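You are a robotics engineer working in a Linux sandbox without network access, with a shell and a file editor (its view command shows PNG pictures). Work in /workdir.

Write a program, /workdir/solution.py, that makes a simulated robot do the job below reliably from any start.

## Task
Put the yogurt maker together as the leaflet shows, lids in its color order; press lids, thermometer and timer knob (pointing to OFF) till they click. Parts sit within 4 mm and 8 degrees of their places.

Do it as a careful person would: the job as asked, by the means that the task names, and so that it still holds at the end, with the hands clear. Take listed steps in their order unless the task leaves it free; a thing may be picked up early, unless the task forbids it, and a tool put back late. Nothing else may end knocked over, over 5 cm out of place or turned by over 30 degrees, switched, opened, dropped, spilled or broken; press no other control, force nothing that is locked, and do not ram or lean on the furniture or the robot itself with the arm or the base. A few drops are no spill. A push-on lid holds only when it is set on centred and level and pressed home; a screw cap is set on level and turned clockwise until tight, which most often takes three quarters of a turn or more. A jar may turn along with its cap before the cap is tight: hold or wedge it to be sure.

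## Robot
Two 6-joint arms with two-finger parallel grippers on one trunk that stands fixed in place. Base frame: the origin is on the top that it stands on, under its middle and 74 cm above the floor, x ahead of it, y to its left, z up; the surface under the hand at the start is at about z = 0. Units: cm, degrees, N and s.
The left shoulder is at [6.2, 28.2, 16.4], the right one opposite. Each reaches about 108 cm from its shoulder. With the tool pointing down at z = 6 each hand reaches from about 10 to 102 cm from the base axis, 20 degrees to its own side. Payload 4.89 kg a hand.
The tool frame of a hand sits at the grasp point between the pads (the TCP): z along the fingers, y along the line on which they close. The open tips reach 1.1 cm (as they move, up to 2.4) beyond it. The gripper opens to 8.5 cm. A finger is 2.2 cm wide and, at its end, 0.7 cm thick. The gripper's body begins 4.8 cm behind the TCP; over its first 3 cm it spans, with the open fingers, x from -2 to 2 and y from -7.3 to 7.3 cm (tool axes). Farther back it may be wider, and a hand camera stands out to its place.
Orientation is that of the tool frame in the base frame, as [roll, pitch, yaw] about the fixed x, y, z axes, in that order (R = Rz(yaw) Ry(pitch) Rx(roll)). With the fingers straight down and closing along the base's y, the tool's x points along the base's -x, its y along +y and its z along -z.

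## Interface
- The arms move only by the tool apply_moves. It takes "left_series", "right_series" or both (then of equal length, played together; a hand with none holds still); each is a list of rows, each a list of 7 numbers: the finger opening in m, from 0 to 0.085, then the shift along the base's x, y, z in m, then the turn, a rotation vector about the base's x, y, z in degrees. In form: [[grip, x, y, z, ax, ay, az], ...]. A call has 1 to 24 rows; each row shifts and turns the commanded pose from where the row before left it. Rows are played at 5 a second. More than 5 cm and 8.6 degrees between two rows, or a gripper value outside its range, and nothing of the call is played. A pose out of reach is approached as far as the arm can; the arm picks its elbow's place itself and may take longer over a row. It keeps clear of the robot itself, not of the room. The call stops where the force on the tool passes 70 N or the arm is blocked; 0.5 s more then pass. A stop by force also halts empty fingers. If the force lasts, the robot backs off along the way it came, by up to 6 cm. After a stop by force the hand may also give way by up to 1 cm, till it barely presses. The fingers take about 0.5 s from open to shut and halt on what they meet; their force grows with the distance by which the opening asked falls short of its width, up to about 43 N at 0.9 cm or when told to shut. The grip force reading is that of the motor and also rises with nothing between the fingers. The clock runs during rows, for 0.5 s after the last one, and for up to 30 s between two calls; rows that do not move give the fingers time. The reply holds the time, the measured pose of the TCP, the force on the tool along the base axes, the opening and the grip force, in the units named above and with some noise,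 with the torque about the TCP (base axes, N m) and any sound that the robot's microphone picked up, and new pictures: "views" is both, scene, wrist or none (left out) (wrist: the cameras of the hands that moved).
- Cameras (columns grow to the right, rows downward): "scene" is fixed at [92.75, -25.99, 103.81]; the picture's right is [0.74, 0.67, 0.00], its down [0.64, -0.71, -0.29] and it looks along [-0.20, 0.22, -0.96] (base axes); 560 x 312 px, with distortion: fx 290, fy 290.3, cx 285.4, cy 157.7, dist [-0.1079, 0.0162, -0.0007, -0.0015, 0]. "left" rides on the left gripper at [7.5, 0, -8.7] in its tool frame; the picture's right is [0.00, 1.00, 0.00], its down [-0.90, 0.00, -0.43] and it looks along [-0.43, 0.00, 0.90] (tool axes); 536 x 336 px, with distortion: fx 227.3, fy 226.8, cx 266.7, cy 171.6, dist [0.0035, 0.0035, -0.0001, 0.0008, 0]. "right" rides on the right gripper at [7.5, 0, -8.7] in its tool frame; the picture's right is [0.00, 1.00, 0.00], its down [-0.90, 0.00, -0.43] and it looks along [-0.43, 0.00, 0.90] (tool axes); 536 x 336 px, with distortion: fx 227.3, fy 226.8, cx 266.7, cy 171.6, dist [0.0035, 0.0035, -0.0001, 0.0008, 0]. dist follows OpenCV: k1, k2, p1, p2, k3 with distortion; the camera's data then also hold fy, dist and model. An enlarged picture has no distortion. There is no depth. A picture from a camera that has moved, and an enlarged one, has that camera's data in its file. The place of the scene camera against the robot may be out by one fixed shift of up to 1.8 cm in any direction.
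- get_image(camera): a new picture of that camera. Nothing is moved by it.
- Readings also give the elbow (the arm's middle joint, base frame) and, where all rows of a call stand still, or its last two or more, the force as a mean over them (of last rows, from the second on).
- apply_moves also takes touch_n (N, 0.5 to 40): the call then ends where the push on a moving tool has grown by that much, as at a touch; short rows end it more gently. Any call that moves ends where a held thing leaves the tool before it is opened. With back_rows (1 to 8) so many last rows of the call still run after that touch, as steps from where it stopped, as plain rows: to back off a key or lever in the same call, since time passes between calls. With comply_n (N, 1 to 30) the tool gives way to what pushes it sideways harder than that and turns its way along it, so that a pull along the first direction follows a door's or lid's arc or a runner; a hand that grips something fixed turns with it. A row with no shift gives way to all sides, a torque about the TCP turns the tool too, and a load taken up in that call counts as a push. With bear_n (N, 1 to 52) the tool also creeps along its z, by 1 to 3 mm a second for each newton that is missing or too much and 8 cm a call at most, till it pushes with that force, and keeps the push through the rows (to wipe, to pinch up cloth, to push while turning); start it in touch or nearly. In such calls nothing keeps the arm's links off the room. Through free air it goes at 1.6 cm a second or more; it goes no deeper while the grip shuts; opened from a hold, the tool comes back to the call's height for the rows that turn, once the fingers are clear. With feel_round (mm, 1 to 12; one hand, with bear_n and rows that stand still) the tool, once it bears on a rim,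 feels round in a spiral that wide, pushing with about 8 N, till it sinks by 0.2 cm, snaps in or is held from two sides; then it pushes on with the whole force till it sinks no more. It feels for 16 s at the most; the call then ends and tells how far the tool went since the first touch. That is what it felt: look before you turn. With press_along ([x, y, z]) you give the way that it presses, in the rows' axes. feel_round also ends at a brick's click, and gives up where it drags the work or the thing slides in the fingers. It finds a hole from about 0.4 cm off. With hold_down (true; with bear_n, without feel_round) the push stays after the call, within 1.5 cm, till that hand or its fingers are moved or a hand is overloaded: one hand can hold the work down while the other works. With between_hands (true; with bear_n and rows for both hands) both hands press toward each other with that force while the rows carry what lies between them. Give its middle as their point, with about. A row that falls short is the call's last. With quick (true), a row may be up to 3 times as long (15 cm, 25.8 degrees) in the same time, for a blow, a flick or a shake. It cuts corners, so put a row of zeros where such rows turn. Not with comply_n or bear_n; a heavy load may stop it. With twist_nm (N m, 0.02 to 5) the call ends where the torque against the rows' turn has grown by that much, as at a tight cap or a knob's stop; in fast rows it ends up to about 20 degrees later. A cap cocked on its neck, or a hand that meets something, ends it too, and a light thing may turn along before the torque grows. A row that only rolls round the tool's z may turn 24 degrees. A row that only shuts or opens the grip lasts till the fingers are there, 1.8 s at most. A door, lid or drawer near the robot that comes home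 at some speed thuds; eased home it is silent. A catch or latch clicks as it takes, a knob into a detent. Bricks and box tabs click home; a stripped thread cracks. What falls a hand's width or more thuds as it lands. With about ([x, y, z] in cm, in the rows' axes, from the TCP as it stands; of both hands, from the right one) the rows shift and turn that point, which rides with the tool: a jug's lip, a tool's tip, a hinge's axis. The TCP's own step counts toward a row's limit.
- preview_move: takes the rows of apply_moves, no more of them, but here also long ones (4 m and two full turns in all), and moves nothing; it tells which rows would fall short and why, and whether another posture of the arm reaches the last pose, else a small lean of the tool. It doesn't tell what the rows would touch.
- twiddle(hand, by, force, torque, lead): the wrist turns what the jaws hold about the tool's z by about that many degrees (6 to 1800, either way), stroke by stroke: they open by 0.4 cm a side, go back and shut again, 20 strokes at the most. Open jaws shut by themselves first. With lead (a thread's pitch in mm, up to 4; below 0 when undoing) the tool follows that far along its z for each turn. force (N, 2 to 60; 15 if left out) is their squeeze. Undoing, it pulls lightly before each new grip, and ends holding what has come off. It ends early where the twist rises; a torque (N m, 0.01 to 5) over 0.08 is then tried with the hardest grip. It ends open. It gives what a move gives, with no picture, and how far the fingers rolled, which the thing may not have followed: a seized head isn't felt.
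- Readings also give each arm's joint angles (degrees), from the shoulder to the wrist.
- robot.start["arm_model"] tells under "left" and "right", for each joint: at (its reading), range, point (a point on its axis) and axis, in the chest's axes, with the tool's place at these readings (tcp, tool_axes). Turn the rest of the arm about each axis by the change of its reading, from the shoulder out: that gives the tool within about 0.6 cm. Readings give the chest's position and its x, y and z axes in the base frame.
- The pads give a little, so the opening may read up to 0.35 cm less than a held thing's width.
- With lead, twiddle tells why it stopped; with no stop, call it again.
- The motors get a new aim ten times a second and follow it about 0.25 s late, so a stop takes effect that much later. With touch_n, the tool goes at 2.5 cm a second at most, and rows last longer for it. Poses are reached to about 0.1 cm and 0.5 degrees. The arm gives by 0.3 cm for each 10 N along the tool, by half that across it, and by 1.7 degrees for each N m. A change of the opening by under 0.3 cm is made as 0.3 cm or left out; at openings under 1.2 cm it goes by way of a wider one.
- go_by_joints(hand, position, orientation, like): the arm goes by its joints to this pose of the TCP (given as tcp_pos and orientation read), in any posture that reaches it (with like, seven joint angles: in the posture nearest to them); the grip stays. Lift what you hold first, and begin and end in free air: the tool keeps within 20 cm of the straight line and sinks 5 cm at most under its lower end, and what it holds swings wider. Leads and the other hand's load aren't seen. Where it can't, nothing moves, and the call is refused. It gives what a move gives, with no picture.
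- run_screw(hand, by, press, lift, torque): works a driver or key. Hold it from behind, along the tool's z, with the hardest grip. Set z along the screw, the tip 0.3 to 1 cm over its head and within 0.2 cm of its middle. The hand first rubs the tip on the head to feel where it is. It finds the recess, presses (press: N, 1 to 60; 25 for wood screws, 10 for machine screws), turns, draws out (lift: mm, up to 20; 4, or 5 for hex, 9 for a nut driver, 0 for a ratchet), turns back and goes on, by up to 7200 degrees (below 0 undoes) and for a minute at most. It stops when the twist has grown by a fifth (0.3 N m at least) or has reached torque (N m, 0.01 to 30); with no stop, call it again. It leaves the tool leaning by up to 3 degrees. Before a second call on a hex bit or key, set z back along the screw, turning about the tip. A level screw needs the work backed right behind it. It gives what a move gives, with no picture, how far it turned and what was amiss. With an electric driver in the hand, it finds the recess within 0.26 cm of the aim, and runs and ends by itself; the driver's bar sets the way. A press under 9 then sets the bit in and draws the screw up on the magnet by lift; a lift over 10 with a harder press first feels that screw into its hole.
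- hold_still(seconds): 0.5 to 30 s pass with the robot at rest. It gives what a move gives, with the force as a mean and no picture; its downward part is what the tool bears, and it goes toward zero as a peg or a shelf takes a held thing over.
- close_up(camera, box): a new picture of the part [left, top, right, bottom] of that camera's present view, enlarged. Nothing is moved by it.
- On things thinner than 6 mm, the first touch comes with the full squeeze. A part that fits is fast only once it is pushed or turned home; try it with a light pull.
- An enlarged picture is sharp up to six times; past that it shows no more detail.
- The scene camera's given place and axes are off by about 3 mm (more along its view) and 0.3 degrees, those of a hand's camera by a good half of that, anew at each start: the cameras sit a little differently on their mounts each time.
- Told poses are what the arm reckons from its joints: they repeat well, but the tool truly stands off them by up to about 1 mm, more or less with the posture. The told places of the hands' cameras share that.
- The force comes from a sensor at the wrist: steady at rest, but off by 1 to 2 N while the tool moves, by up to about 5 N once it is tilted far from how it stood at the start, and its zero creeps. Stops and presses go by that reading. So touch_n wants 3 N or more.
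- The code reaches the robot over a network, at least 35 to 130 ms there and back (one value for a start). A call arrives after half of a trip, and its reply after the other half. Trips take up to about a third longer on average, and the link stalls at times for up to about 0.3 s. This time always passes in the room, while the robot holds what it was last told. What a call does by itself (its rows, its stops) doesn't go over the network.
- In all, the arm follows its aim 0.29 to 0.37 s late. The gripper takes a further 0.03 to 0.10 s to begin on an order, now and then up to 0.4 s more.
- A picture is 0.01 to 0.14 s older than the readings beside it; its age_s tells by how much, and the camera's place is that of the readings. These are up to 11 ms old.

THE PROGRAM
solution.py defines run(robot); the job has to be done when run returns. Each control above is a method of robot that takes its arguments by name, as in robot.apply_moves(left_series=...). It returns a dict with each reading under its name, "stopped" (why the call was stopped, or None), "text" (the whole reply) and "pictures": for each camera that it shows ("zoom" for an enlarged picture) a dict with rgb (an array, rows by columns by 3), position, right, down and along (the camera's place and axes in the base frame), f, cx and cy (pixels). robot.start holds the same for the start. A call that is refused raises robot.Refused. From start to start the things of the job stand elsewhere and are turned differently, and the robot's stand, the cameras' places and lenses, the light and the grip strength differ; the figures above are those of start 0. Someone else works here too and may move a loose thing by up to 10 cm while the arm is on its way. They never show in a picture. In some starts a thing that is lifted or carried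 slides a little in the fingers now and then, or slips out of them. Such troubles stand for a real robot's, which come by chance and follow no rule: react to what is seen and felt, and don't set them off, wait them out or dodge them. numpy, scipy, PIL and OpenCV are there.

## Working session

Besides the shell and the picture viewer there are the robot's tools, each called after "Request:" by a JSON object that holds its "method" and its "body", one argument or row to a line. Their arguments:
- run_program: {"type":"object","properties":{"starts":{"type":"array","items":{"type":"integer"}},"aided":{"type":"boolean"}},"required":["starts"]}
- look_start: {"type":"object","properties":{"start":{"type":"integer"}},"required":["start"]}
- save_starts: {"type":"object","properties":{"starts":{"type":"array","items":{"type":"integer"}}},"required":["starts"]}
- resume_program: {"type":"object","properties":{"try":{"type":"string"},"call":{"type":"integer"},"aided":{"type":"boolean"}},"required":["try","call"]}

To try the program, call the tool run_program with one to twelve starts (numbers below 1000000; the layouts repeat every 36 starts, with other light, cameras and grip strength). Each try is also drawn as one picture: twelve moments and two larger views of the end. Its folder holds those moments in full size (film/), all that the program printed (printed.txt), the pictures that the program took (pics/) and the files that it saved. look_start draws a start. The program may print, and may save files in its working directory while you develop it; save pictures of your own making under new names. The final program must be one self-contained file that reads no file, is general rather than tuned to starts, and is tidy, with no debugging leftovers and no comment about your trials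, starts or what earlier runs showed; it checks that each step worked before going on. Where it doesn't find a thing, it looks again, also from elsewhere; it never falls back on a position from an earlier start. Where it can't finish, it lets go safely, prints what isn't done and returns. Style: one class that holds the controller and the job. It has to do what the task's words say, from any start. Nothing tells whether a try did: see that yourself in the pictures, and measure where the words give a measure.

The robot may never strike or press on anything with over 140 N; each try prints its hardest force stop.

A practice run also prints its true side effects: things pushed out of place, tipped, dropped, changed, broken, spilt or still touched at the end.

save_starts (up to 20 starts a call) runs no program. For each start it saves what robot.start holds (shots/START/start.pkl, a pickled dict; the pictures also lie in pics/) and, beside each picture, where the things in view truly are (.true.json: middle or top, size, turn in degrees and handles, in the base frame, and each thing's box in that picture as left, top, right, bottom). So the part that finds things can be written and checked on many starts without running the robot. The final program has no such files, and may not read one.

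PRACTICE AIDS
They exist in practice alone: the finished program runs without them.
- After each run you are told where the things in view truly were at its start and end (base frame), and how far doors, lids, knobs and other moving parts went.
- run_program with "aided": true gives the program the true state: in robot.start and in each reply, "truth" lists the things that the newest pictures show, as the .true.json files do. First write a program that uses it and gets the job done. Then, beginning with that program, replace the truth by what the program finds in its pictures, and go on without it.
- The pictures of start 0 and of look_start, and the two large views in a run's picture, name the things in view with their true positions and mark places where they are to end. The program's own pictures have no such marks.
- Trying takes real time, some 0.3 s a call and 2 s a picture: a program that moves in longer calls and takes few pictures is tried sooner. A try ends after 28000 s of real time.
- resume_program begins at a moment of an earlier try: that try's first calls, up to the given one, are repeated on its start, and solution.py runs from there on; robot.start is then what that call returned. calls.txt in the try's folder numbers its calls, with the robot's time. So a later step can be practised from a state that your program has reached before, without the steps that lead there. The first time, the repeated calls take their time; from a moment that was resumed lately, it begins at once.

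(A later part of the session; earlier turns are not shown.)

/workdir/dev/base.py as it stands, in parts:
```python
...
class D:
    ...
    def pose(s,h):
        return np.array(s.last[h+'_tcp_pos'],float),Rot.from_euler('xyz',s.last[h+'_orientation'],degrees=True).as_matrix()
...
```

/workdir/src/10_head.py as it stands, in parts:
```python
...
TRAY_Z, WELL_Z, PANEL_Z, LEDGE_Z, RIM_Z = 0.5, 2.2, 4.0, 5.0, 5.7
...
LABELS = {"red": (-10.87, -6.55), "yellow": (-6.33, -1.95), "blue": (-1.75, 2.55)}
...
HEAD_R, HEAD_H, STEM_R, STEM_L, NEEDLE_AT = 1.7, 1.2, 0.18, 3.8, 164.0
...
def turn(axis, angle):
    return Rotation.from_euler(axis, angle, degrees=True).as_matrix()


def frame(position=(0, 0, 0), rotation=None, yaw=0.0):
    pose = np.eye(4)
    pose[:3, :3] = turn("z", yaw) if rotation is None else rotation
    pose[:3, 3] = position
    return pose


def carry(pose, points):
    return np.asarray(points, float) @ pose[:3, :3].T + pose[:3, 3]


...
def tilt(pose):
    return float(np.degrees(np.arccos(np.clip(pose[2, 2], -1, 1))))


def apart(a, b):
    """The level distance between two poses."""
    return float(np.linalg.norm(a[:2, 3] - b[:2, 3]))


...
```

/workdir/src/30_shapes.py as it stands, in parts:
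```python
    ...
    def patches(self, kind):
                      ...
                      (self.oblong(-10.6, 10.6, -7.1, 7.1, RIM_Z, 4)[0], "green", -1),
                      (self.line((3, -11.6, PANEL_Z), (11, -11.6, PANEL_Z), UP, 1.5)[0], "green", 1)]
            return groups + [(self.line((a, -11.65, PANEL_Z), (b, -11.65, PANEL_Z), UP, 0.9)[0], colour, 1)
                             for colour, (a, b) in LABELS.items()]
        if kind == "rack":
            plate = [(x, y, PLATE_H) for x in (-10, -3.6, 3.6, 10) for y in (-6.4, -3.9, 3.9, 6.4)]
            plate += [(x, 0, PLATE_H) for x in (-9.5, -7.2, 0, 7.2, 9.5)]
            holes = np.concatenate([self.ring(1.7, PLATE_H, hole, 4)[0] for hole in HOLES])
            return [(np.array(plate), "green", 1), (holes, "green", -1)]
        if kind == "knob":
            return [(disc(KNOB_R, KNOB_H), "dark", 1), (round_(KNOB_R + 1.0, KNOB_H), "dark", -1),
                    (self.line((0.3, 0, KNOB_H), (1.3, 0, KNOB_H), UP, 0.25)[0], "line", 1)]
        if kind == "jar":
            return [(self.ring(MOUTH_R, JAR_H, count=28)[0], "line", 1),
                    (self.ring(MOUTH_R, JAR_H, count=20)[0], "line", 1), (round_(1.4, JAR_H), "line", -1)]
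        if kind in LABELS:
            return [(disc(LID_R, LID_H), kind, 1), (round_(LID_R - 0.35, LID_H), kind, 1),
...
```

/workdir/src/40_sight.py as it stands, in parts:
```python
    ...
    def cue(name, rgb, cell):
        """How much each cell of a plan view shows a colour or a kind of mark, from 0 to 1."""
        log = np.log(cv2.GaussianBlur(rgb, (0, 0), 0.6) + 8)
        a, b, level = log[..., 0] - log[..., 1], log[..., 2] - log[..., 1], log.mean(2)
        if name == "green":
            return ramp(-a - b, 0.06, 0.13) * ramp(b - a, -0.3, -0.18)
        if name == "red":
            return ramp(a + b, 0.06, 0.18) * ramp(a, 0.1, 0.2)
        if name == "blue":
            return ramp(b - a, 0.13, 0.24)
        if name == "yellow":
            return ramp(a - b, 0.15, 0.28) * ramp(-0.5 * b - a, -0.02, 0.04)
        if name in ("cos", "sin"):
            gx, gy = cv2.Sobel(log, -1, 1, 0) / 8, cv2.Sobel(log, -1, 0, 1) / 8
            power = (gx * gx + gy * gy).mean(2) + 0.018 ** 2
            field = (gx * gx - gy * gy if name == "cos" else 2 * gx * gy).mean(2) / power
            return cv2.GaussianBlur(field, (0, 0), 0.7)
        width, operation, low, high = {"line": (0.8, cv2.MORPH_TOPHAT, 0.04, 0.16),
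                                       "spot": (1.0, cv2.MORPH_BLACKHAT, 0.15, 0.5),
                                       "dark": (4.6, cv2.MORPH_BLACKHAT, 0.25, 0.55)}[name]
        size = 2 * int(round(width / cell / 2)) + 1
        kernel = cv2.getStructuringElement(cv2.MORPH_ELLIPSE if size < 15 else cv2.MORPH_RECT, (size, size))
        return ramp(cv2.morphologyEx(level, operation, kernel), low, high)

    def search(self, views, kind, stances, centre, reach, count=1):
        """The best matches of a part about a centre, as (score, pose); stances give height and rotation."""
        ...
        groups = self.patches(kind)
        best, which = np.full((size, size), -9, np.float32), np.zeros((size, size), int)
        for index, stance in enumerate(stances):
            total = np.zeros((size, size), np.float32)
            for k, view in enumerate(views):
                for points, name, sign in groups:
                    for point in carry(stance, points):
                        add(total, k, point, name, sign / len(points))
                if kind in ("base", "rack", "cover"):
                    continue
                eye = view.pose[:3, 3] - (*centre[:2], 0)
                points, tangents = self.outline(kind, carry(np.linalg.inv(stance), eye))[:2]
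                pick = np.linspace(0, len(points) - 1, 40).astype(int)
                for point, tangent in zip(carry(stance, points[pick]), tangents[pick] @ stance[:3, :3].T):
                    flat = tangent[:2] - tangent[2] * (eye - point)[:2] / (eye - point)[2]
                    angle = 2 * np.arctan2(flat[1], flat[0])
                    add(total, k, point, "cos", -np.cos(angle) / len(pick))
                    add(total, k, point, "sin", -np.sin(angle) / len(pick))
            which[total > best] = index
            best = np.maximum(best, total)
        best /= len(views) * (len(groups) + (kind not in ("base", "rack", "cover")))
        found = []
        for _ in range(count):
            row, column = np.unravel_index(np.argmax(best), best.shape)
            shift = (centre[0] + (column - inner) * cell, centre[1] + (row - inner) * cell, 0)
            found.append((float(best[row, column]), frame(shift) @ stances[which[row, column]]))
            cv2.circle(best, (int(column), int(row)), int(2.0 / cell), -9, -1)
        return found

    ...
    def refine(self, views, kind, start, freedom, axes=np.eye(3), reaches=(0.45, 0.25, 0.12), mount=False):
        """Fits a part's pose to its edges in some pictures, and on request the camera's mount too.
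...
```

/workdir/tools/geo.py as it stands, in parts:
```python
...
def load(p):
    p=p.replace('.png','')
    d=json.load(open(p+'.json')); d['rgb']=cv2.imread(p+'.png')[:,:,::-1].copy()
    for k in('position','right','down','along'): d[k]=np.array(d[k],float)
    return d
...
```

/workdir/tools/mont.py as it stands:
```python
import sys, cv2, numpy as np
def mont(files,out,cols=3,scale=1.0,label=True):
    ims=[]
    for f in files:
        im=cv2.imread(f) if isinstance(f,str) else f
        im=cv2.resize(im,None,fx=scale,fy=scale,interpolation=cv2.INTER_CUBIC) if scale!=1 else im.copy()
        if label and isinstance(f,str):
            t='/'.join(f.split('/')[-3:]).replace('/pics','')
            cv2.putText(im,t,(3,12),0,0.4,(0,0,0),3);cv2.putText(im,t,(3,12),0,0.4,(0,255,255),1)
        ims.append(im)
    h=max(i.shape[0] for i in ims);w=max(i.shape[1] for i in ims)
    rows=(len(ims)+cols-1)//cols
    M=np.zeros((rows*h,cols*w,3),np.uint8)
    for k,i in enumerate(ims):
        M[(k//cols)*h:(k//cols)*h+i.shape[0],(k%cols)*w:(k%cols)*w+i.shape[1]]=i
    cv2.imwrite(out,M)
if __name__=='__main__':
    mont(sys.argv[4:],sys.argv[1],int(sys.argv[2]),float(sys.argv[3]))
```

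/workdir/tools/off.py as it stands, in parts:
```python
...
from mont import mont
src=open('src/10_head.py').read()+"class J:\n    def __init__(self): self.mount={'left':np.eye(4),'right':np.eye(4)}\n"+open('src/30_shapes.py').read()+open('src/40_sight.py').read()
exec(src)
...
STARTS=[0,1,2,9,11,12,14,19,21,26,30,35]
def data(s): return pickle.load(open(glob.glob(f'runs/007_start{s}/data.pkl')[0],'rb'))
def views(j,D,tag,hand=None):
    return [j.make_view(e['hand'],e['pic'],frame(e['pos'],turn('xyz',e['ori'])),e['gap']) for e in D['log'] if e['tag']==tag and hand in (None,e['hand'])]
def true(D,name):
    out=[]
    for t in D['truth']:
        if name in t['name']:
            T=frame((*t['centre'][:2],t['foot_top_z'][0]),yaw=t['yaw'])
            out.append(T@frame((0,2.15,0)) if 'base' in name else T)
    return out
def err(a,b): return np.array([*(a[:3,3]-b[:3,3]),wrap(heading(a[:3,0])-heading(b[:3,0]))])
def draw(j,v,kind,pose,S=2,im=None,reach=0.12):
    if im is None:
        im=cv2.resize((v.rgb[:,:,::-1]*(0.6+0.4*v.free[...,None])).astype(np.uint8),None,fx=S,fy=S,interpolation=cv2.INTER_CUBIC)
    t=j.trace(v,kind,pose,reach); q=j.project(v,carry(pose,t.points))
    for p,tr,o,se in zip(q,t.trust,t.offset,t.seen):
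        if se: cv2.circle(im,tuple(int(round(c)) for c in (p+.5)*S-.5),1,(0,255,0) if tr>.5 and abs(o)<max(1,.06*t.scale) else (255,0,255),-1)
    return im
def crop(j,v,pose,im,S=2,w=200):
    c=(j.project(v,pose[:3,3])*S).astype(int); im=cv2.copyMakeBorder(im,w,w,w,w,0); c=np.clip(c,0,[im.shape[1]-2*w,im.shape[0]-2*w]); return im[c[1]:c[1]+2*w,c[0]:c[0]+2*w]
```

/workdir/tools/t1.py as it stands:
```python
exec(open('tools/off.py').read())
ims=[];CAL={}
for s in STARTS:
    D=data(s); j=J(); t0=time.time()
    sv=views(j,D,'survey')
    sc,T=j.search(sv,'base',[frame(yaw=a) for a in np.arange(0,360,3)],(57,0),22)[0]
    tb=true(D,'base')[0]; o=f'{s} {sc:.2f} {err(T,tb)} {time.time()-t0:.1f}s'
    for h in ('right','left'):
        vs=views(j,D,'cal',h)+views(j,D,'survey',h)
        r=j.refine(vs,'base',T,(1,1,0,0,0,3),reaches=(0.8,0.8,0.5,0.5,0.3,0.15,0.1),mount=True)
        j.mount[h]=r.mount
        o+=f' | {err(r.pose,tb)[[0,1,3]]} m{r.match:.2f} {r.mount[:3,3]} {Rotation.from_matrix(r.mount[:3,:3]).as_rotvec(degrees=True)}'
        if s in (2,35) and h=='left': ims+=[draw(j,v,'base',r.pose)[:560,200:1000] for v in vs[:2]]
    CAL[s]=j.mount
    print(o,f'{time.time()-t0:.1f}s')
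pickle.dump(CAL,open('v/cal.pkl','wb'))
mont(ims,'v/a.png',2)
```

View /workdir/v/a.png

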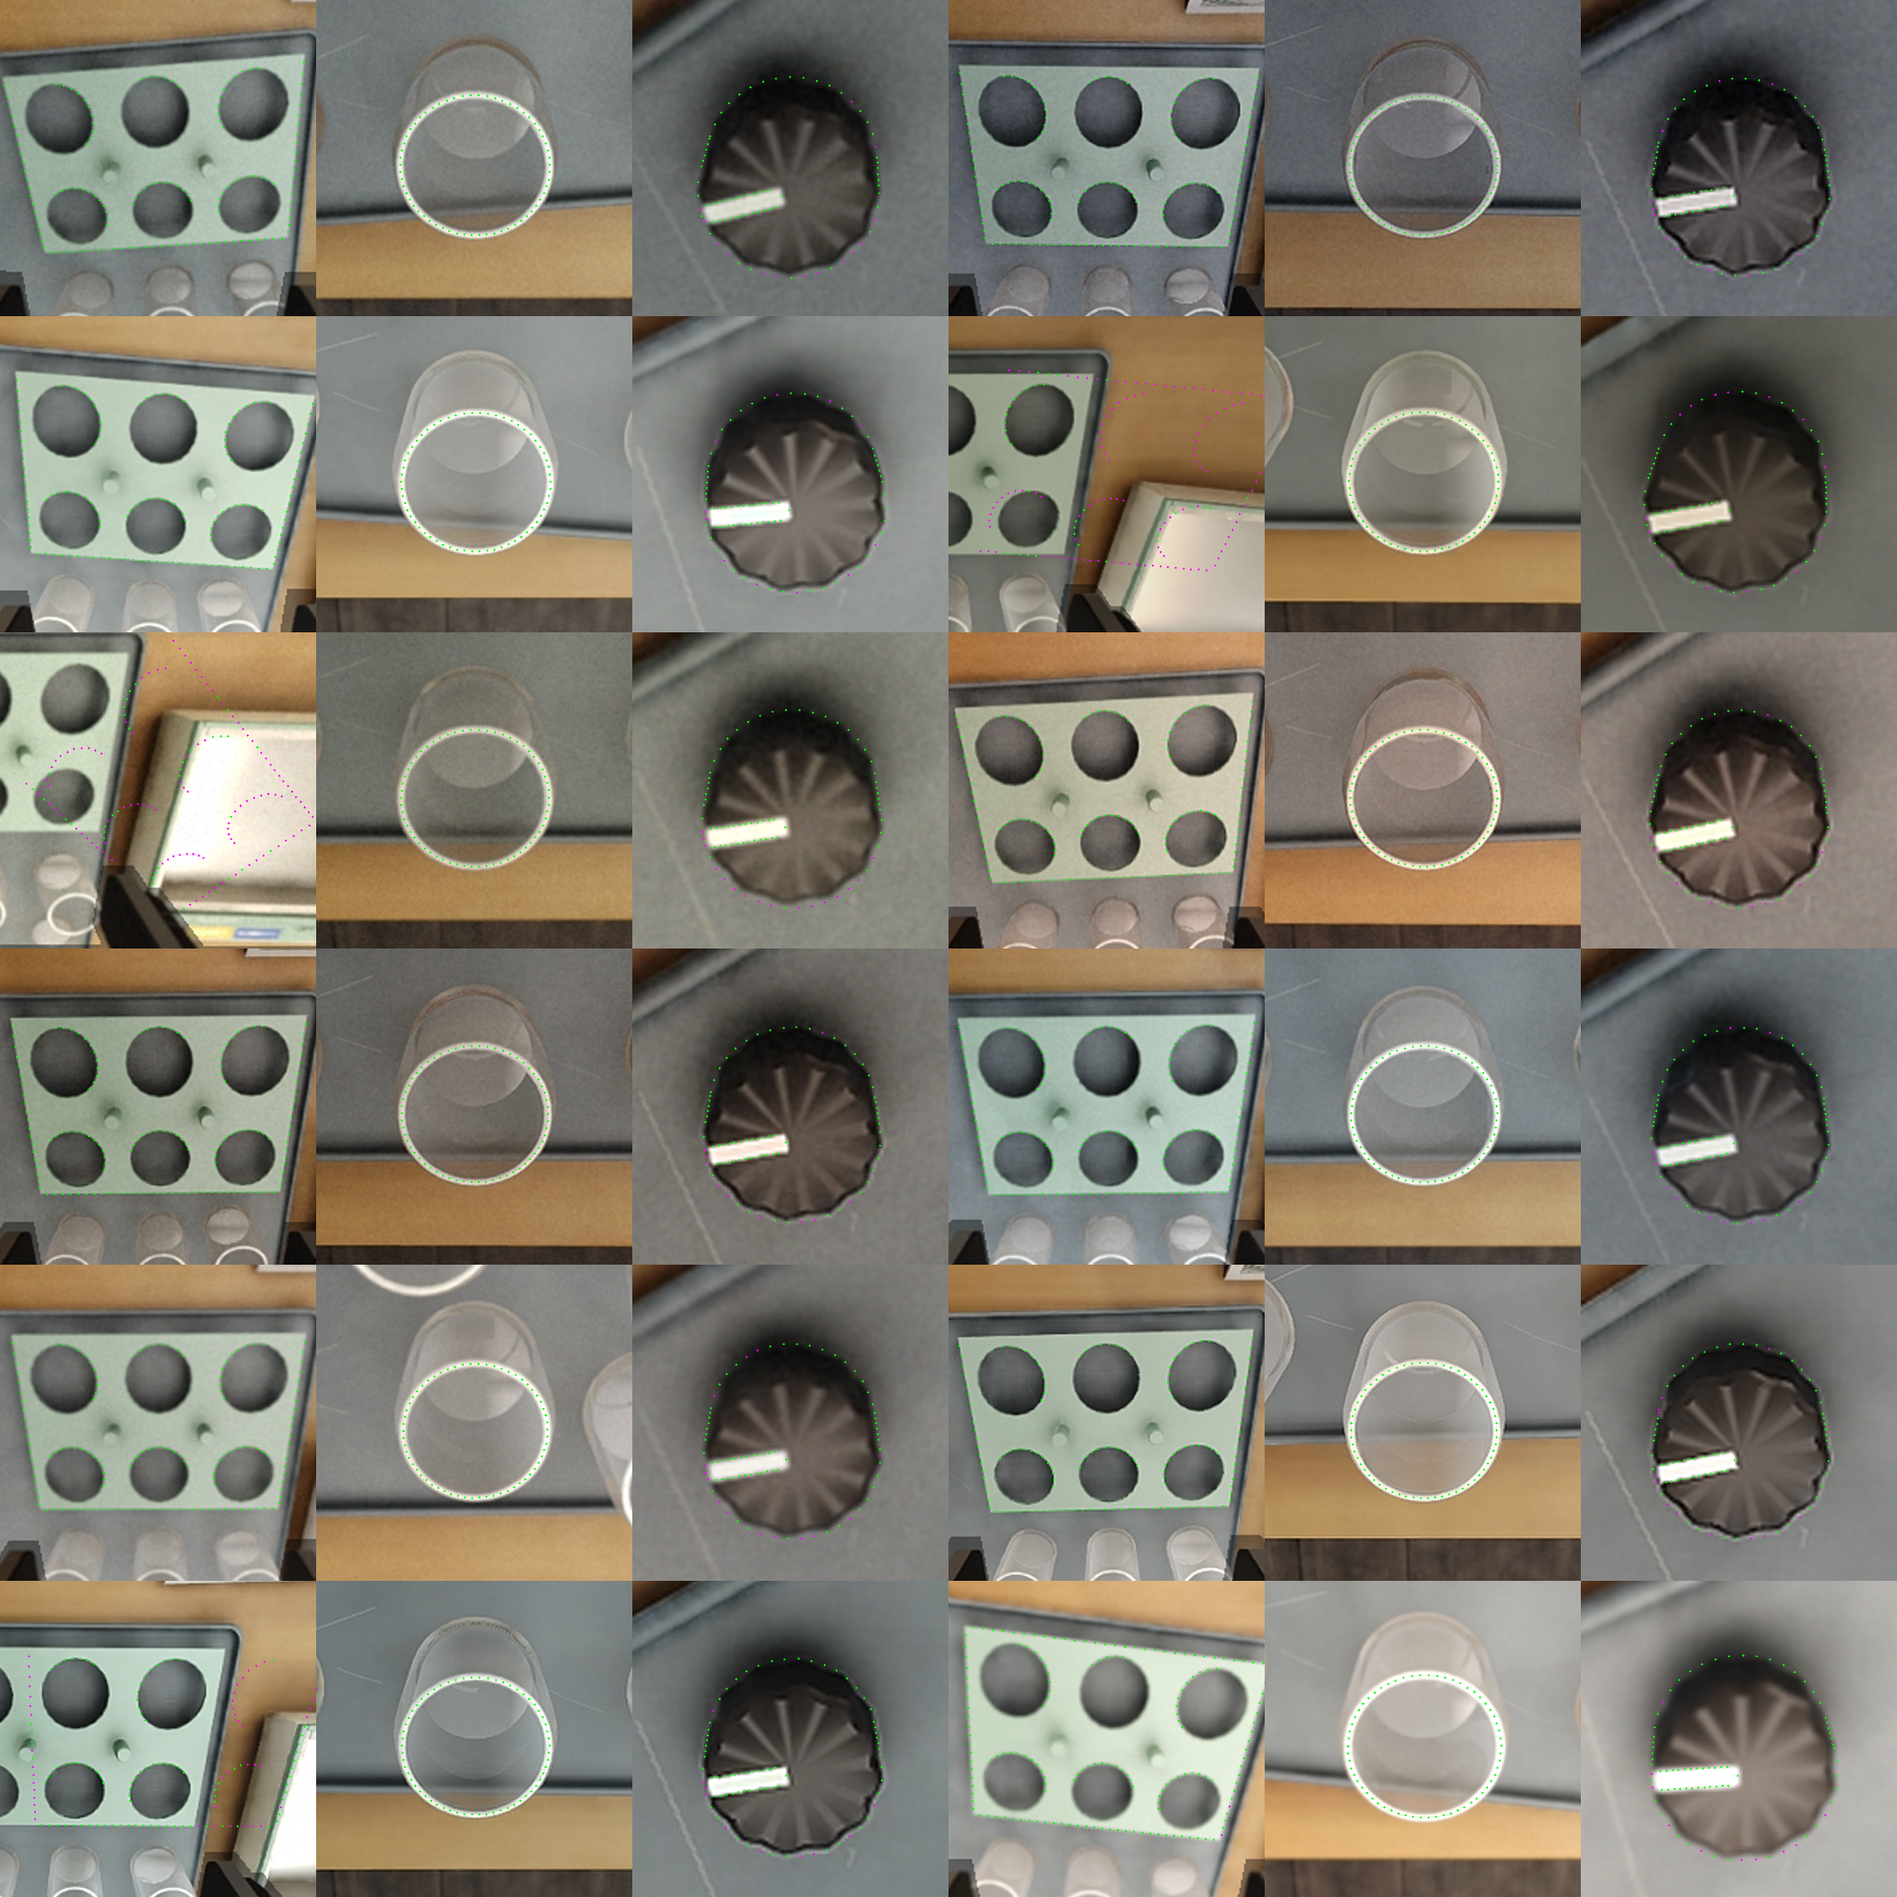

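```bash
cd /workdir && python3 - <<'E'
import re
p='src/40_sight.py'; s=open(p).read()
s=s.replace('''                if kind in ("base", "rack", "cover"):
                    continue
''','')
s=s.replace("pick = np.linspace(0, len(points) - 1, 40).astype(int)","pick = np.linspace(0, len(points) - 1, 40 if cell < 0.2 else 70).astype(int)")
s=s.replace('''(len(groups) + (kind not in ("base", "rack", "cover")))''','(len(groups) + 1)')
s=s.replace('''"dark": (4.6, cv2.MORPH_BLACKHAT, 0.25, 0.55)}''','''"hole": (6.5, cv2.MORPH_BLACKHAT, 0.1, 0.3),
                                       "dark": (4.6, cv2.MORPH_BLACKHAT, 0.25, 0.55)}''')
open(p,'w').write(s)
p='src/30_shapes.py'; s=open(p).read()
s=s.replace('''return [(np.array(plate), "green", 1), (holes, "green", -1)]''','''return [(np.array(plate), "hole", -1), (holes, "hole", 1)]''')
open(p,'w').write(s)
E
python3 tools/t1.py | cut -c1-60; python3 tools/t2.py | grep rack; cat > tools/t3.py <<'E'
exec(open('tools/off.py').read())
CAL=pickle.load(open('v/cal.pkl','rb'))
ims=[]
def near(T,L): return min(L,key=lambda t:apart(t,T))
for s in STARTS:
    D=data(s); j=J(); j.mount=CAL[s]; t0=time.time()
    o=f'{s}: '
    tv=views(j,D,'tray','left'); tr=true(D,'cover')[0]
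    F=j.search(tv,'cover',[frame((0,0,TRAY_Z),yaw=a) for a in np.arange(0,360,2.5)],tr[:2,3]+(3,2),18,2); sc,T=F[0]
    v=views(j,D,'cover')
    r=j.refine(v,'cover',T,(1,1,0,0,0,3),reaches=(0.45,0.25,0.12)); e=err(r.pose,tr)
    o+=f'cover {sc:.2f}/{F[1][0]:.2f} {e} m{r.match:.2f} {time.time()-t0:.1f}s'
    ims.append(crop(j,v[0],r.pose@frame((3.5,0,6)),draw(j,v[0],'cover',r.pose,S=3),S=3))
    for c in LABELS:
        tl=true(D,c+' jar lid')
        F=j.search(tv,c,[frame((0,0,TRAY_Z))],tr[:2,3]+(14,0),20,3)
        o+=f'\n   {c} '+' '.join(f'{sc:.2f}({apart(T,near(T,tl)):.1f})' for sc,T in F)
        if c=='red':
            v=views(j,D,'lid'); T=near(tl[0],[T for _,T in F]); r=j.refine(v,c,T,(1,1,0,0,0,0)); o+=f' {err(r.pose,tl[0])[:3]} m{r.match:.2f}'
            r=j.refine(v,c,T,(1,1,1,0,0,0)); o+=f' {err(r.pose,tl[0])[:3]} m{r.match:.2f}'
            ims.append(crop(j,v[0],r.pose,draw(j,v[0],c,r.pose)))
    th=[t for t in D['truth']+D['truth2'] if 'thermo' in t['name']][0]
    v=views(j,D,'thermo')
    F=j.search(v,'holder',[frame((0,0,TRAY_Z))],th['centre'],8,2)
    r=j.refine(v,'holder',F[0][1],(1,1,1,0,0,0),reaches=(0.3,0.15,0.1))
    o+=f'\n   holder {F[0][0]:.2f}/{F[1][0]:.2f} {r.pose[:3,3]} m{r.match:.2f}'
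    lying=[frame((0,0,TRAY_Z+HEAD_R),turn('z',a)@turn('y',90)) for a in np.arange(0,360,6)]
    F=j.search(v,'thermometer',lying,th['centre'],8,2)
    r2=j.refine(v,'thermometer',F[0][1],(1,1,.3,5,5,10),reaches=(0.3,0.15,0.1))
    c=carry(r2.pose,(0,0,-2.5))
    o+=f' thermo {F[0][0]:.2f}/{F[1][0]:.2f} {c-th["centre"]} tilt {tilt(r2.pose):.0f} m{r2.match:.2f} {time.time()-t0:.1f}s'
    im=draw(j,v[1],'holder',r.pose); ims.append(crop(j,v[1],r2.pose,draw(j,v[1],'thermometer',r2.pose,im=im)))
    print(o)
mont(ims,'v/a.png',6,0.8)
E
python3 tools/t3.py
```

```text
0 0.79 [-0.1  -0.01  0.   -1.  ] 1.3s | [-0.01 -0.02 -0.36] 
1 0.77 [-0.15 -0.29  0.    1.  ] 1.3s | [-0.06 -0.03 -0.58] 
2 0.62 [ 0.14  0.3   0.   -2.  ] 1.3s | [ 0.03  0.11 -0.62] 
9 0.89 [-0.16 -0.07  0.    0.  ] 1.3s | [-0.12 -0.03 -0.3 ] 
11 0.75 [-0.2   0.02  0.   -1.  ] 1.3s | [-0.12 -0.14  0.25]
12 0.57 [-0.25 -0.24  0.    0.  ] 1.4s | [-0.04  0.09 -0.23]
14 0.68 [-0.35 -0.26  0.    0.  ] 1.3s | [-0.11  0.03 -0.15]
19 0.83 [-0.1  -0.25  0.    0.  ] 1.3s | [-0.07  0.07 -0.18]
21 0.57 [-0.35 -0.19  0.    1.  ] 1.3s | [-0.04 -0.04 -0.2 ]
26 0.82 [ 0.1  -0.09  0.    0.  ] 1.3s | [ 0.12  0.05 -0.42]
30 0.86 [-0.15 -0.04  0.    1.  ] 1.3s | [ 0.02 -0.06 -0.02]
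35 0.60 [-0.07  0.46  0.    0.  ] 1.3s | [ 0.06  0.04 -0.57]
0: rack 0.94 [ 0.13 -0.02  0.    0.41] m1.00 0.3s
1: rack 0.92 [-0.04 -0.01  0.    0.19] m1.00 0.2s
2: rack 0.92 [0.07 0.06 0.   0.29] m1.00 0.3s
9: rack 0.93 [-0.09  0.01  0.   -0.07] m1.00 0.2s
11: rack 0.92 [ 0.01  0.02  0.   -0.06] m1.00 0.2s
12: rack 0.94 [-0.01  0.08  0.   -0.47] m1.00 0.2s
14: rack 0.97 [-0.02 -0.04  0.    0.36] m1.00 0.2s
19: rack 0.97 [-0.03  0.04  0.   -0.28] m1.00 0.3s
21: rack 0.98 [-0.02 -0.11  0.    0.01] m1.00 0.2s
26: rack 0.96 [0.15 0.06 0.   0.31] m1.00 0.2s
30: rack 0.98 [0.11 0.   0.   0.4 ] m1.00 0.2s
35: rack 0.91 [-0.05 -0.04  0.    0.28] m0.99 0.2s
0: cover 0.98/0.60 [ 0.02 -0.07  0.    0.28] m0.92 0.9s
   red 0.97(0.1) 0.96(0.1) 0.27(2.1) [0.04 0.05 0.  ] m0.78 [ 0.11  0.04 -0.2 ] m0.85
   yellow 0.98(0.1) 0.98(0.1) 0.23(2.1)
   blue 0.95(0.2) 0.93(0.3) 0.21(2.1)
   holder 0.85/0.34 [72.96 41.07  0.67] m0.96 thermo 0.47/0.46 [0.03 0.   0.07] tilt 90 m0.75 2.6s
1: cover 0.97/0.57 [ 0.   -0.08  0.    0.91] m0.88 0.9s
   red 0.96(0.1) 0.96(0.1) 0.27(2.1) [-0.01 -0.04  0.  ] m0.73 [ 0.07 -0.05 -0.22] m0.90
   yellow 0.98(0.2) 0.97(0.3) 0.20(2.0)
   blue 0.95(0.0) 0.94(0.3) 0.26(2.0)
   holder 0.82/0.31 [62.88 32.34  0.62] m0.86 thermo 0.50/0.31 [ 0.06 -0.09  0.09] tilt 90 m0.76 2.6s
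2: cover 0.98/0.73 [0.05 0.03 0.   1.56] m0.87 0.9s
   red 0.96(0.1) 0.96(0.1) 0.27(1.9) [0.03 0.11 0.  ] m0.67 [ 0.14  0.11 -0.22] m0.78
   yellow 0.78(0.3) 0.60(0.3) 0.28(27.9)
   blue 0.94(0.1) 0.94(0.1) 0.25(2.0)
   holder 0.83/0.28 [67.57 36.97  0.56] m0.70 thermo 0.44/0.36 [-0.03  0.03 -0.02] tilt 89 m0.65 2.6s
9: cover 0.99/0.58 [0.06 0.03 0.   1.13] m0.87 0.9s
   red 0.97(0.1) 0.97(0.1) 0.26(2.0) [0.02 0.06 0.  ] m0.76 [ 0.12  0.06 -0.23] m0.88
   yellow 0.99(0.2) 0.97(0.2) 0.35(7.1)
   blue 0.96(0.1) 0.95(0.0) 0.27(2.0)
   holder 0.83/0.31 [62.31 45.83  0.57] m0.64 thermo 0.57/0.41 [-0.02  0.09  0.09] tilt 90 m0.65 2.7s
11: cover 0.98/0.59 [ 0.1  -0.05  0.    1.05] m0.88 0.9s
   red 0.96(0.2) 0.96(0.1) 0.30(1.9) [0.05 0.03 0.  ] m0.83 [ 0.14  0.03 -0.23] m0.91
   yellow 0.98(0.0) 0.97(0.2) 0.32(1.9)
   blue 0.95(0.0) 0.89(0.3) 0.19(2.1)
   holder 0.84/0.29 [67.34 35.81  0.64] m0.96 thermo 0.54/0.34 [0.06 0.01 0.13] tilt 90 m0.77 2.6s
12: cover 0.86/0.55 [-0.17 -0.03  0.    0.54] m0.65 1.0s
   red 0.96(0.1) 0.96(0.1) 0.26(2.0) [0.04 0.04 0.  ] m0.72 [ 0.13  0.04 -0.23] m0.76
   yellow 0.98(0.1) 0.97(0.1) 0.24(2.0)
   blue 0.94(0.1) 0.81(0.5) 0.20(2.0)
   holder 0.86/0.35 [72.63 31.16  0.58] m0.75 thermo 0.50/0.40 [ 0.01 -0.    0.04] tilt 89 m0.63 2.8s
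14: cover 0.98/0.56 [ 0.1  -0.09  0.    0.9 ] m0.88 0.9s
   red 0.97(0.2) 0.97(0.2) 0.28(2.0) [0.04 0.02 0.  ] m0.81 [ 0.12  0.01 -0.24] m0.90
   yellow 0.98(0.0) 0.98(0.1) 0.22(2.1)
   blue 0.96(0.2) 0.95(0.2) 0.22(2.2)
   holder 0.83/0.34 [66.38 47.63  0.67] m0.93 thermo 0.52/0.35 [ 0.02 -0.07  0.13] tilt 90 m0.77 2.6s
19: cover 0.98/0.56 [ 0.08 -0.06  0.    0.76] m0.91 0.9s
   red 0.97(0.1) 0.96(0.1) 0.28(2.0) [0.06 0.03 0.  ] m0.66 [ 0.19  0.02 -0.29] m0.80
   yellow 0.98(0.2) 0.96(0.0) 0.28(1.9)
   blue 0.96(0.1) 0.94(0.0) 0.25(2.0)
   holder 0.83/0.38 [62.37 45.8   0.57] m0.95 thermo 0.55/0.39 [ 0.09 -0.06  0.13] tilt 90 m0.70 2.7s
21: cover 0.98/0.61 [ 0.07 -0.04  0.    1.2 ] m0.88 0.9s
   red 0.96(0.1) 0.94(0.3) 0.28(1.9) [0.1 0.  0. ] m0.74 [ 0.17  0.   -0.17] m0.79
   yellow 0.98(0.1) 0.98(0.1) 0.25(2.0)
   blue 0.95(0.1) 0.92(0.3) 0.23(2.0)
   holder 0.81/0.30 [61.92 36.98  0.54] m0.89 thermo 0.52/0.36 [0.04 0.04 0.07] tilt 90 m0.70 2.6s
26: cover 0.98/0.57 [ 0.05 -0.03  0.    0.69] m0.92 0.9s
   red 0.97(0.2) 0.97(0.2) 0.29(1.9) [0.02 0.02 0.  ] m0.71 [ 0.12  0.02 -0.21] m0.87
   yellow 0.98(0.2) 0.98(0.1) 0.29(1.9)
   blue 0.96(0.1) 0.95(0.0) 0.23(1.9)
   holder 0.81/0.36 [62.37 35.82  0.55] m0.84 thermo 0.57/0.40 [0.07 0.05 0.06] tilt 90 m0.72 2.5s
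30: cover 0.98/0.55 [ 0.05 -0.07  0.    0.67] m0.90 0.9s
   red 0.96(0.1) 0.96(0.2) 0.26(2.0) [-0.02  0.14  0.  ] m0.78 [ 0.07  0.13 -0.23] m0.90
   yellow 0.98(0.2) 0.98(0.1) 0.30(7.5)
   blue 0.96(0.1) 0.95(0.2) 0.26(2.2)
   holder 0.84/0.29 [61.38 47.97  0.55] m0.85 thermo 0.51/0.31 [-0.05 -0.07 -0.03] tilt 90 m0.72 2.5s
35: cover 0.98/0.57 [ 0.14 -0.1   0.    0.95] m0.89 0.9s
   red 0.97(0.0) 0.96(0.2) 0.27(2.0) [0.06 0.09 0.  ] m0.78 [ 0.14  0.09 -0.19] m0.86
   yellow 0.98(0.1) 0.97(0.1) 0.21(2.0)
   blue 0.95(0.1) 0.57(0.6) 0.18(2.1)
   holder 0.82/0.31 [72.22 41.27  0.66] m0.95 thermo 0.34/0.32 [ 0.71 -2.69 -1.1 ] tilt 87 m0.24 2.6s
```

View /workdir/v/a.png

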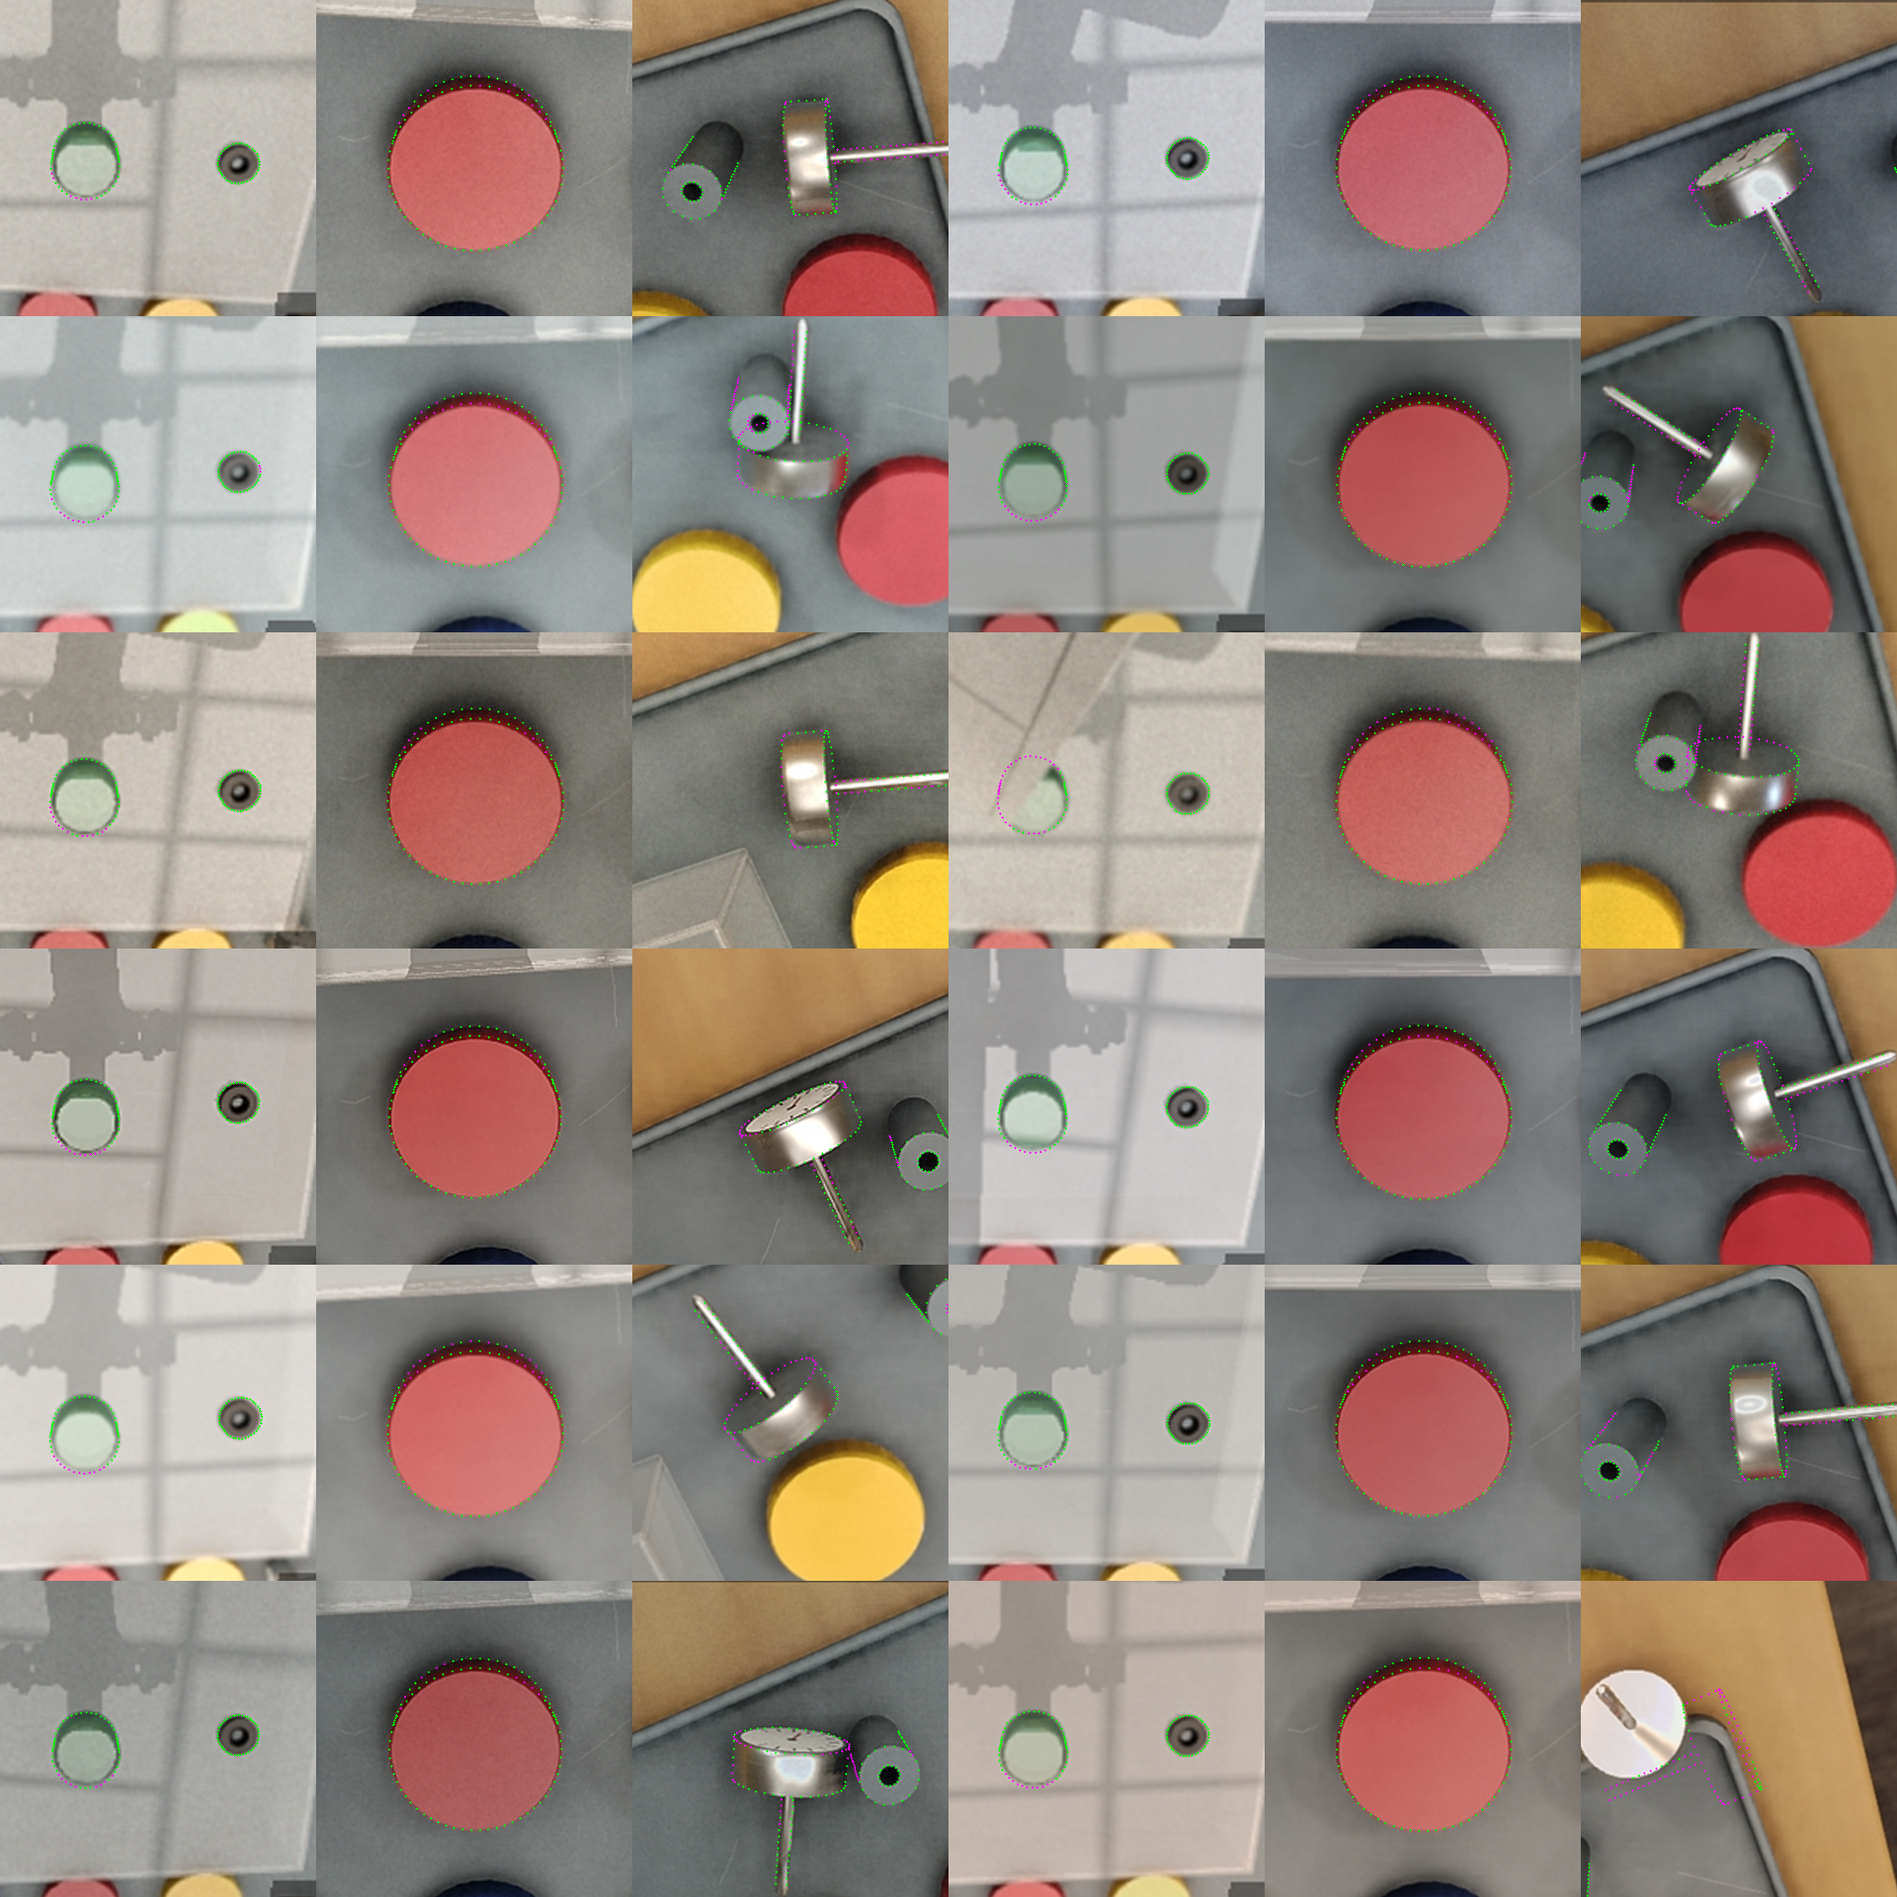

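```bash
cd /workdir
python3 - <<'E'
import pickle,glob,numpy as np
np.set_printoptions(precision=1,suppress=True,linewidth=200)
L=[];R=[]
for f in sorted(glob.glob('shots/*/start.pkl')):
    S=pickle.load(open(f,'rb'))
    L.append([*S['left_tcp_pos'],*np.abs(S['left_orientation'])]);R.append([*S['right_tcp_pos'],*np.abs(S['right_orientation'])])
for A in (L,R): print(np.min(A,0),np.max(A,0))
print(S.keys())
E
cat > /tmp/a.py <<'E'
exec(open('tools/off.py').read())
CAL=pickle.load(open('v/cal.pkl','rb'))
ims=[]
for s in (0,12,35):
    D=data(s); j=J(); j.mount=CAL[s]
    for v in [views(j,D,'cal','left')[1],views(j,D,'cal','right')[2],views(j,D,'leaflet')[0]]:
        ims.append(v.rgb[:,:,::-1].astype(np.uint8))
mont(ims,'v/a.png',3,1.15)
E
python3 /tmp/a.py
```

```text
[ 38.   14.9  25.2 179.9   0.  179.8] [ 66.5  43.8  36.  180.    0.1 180. ]
[ 51.1 -31.1  25.2 179.9   0.  179.9] [ 65.3  -6.8  36.  180.    0.1 180. ]
dict_keys(['stopped', 'text', 'time_s', 'left_tcp_pos', 'left_orientation', 'left_wrist_force', 'left_ft_torque', 'left_finger_gap', 'left_grip_force', 'left_joint angles', 'left_elbow', 'right_tcp_pos', 'right_orientation', 'right_wrist_force', 'right_ft_torque', 'right_finger_gap', 'right_grip_force', 'right_joint angles', 'right_elbow', 'chest position', 'chest axes', 'pictures', 'arm_model'])
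```

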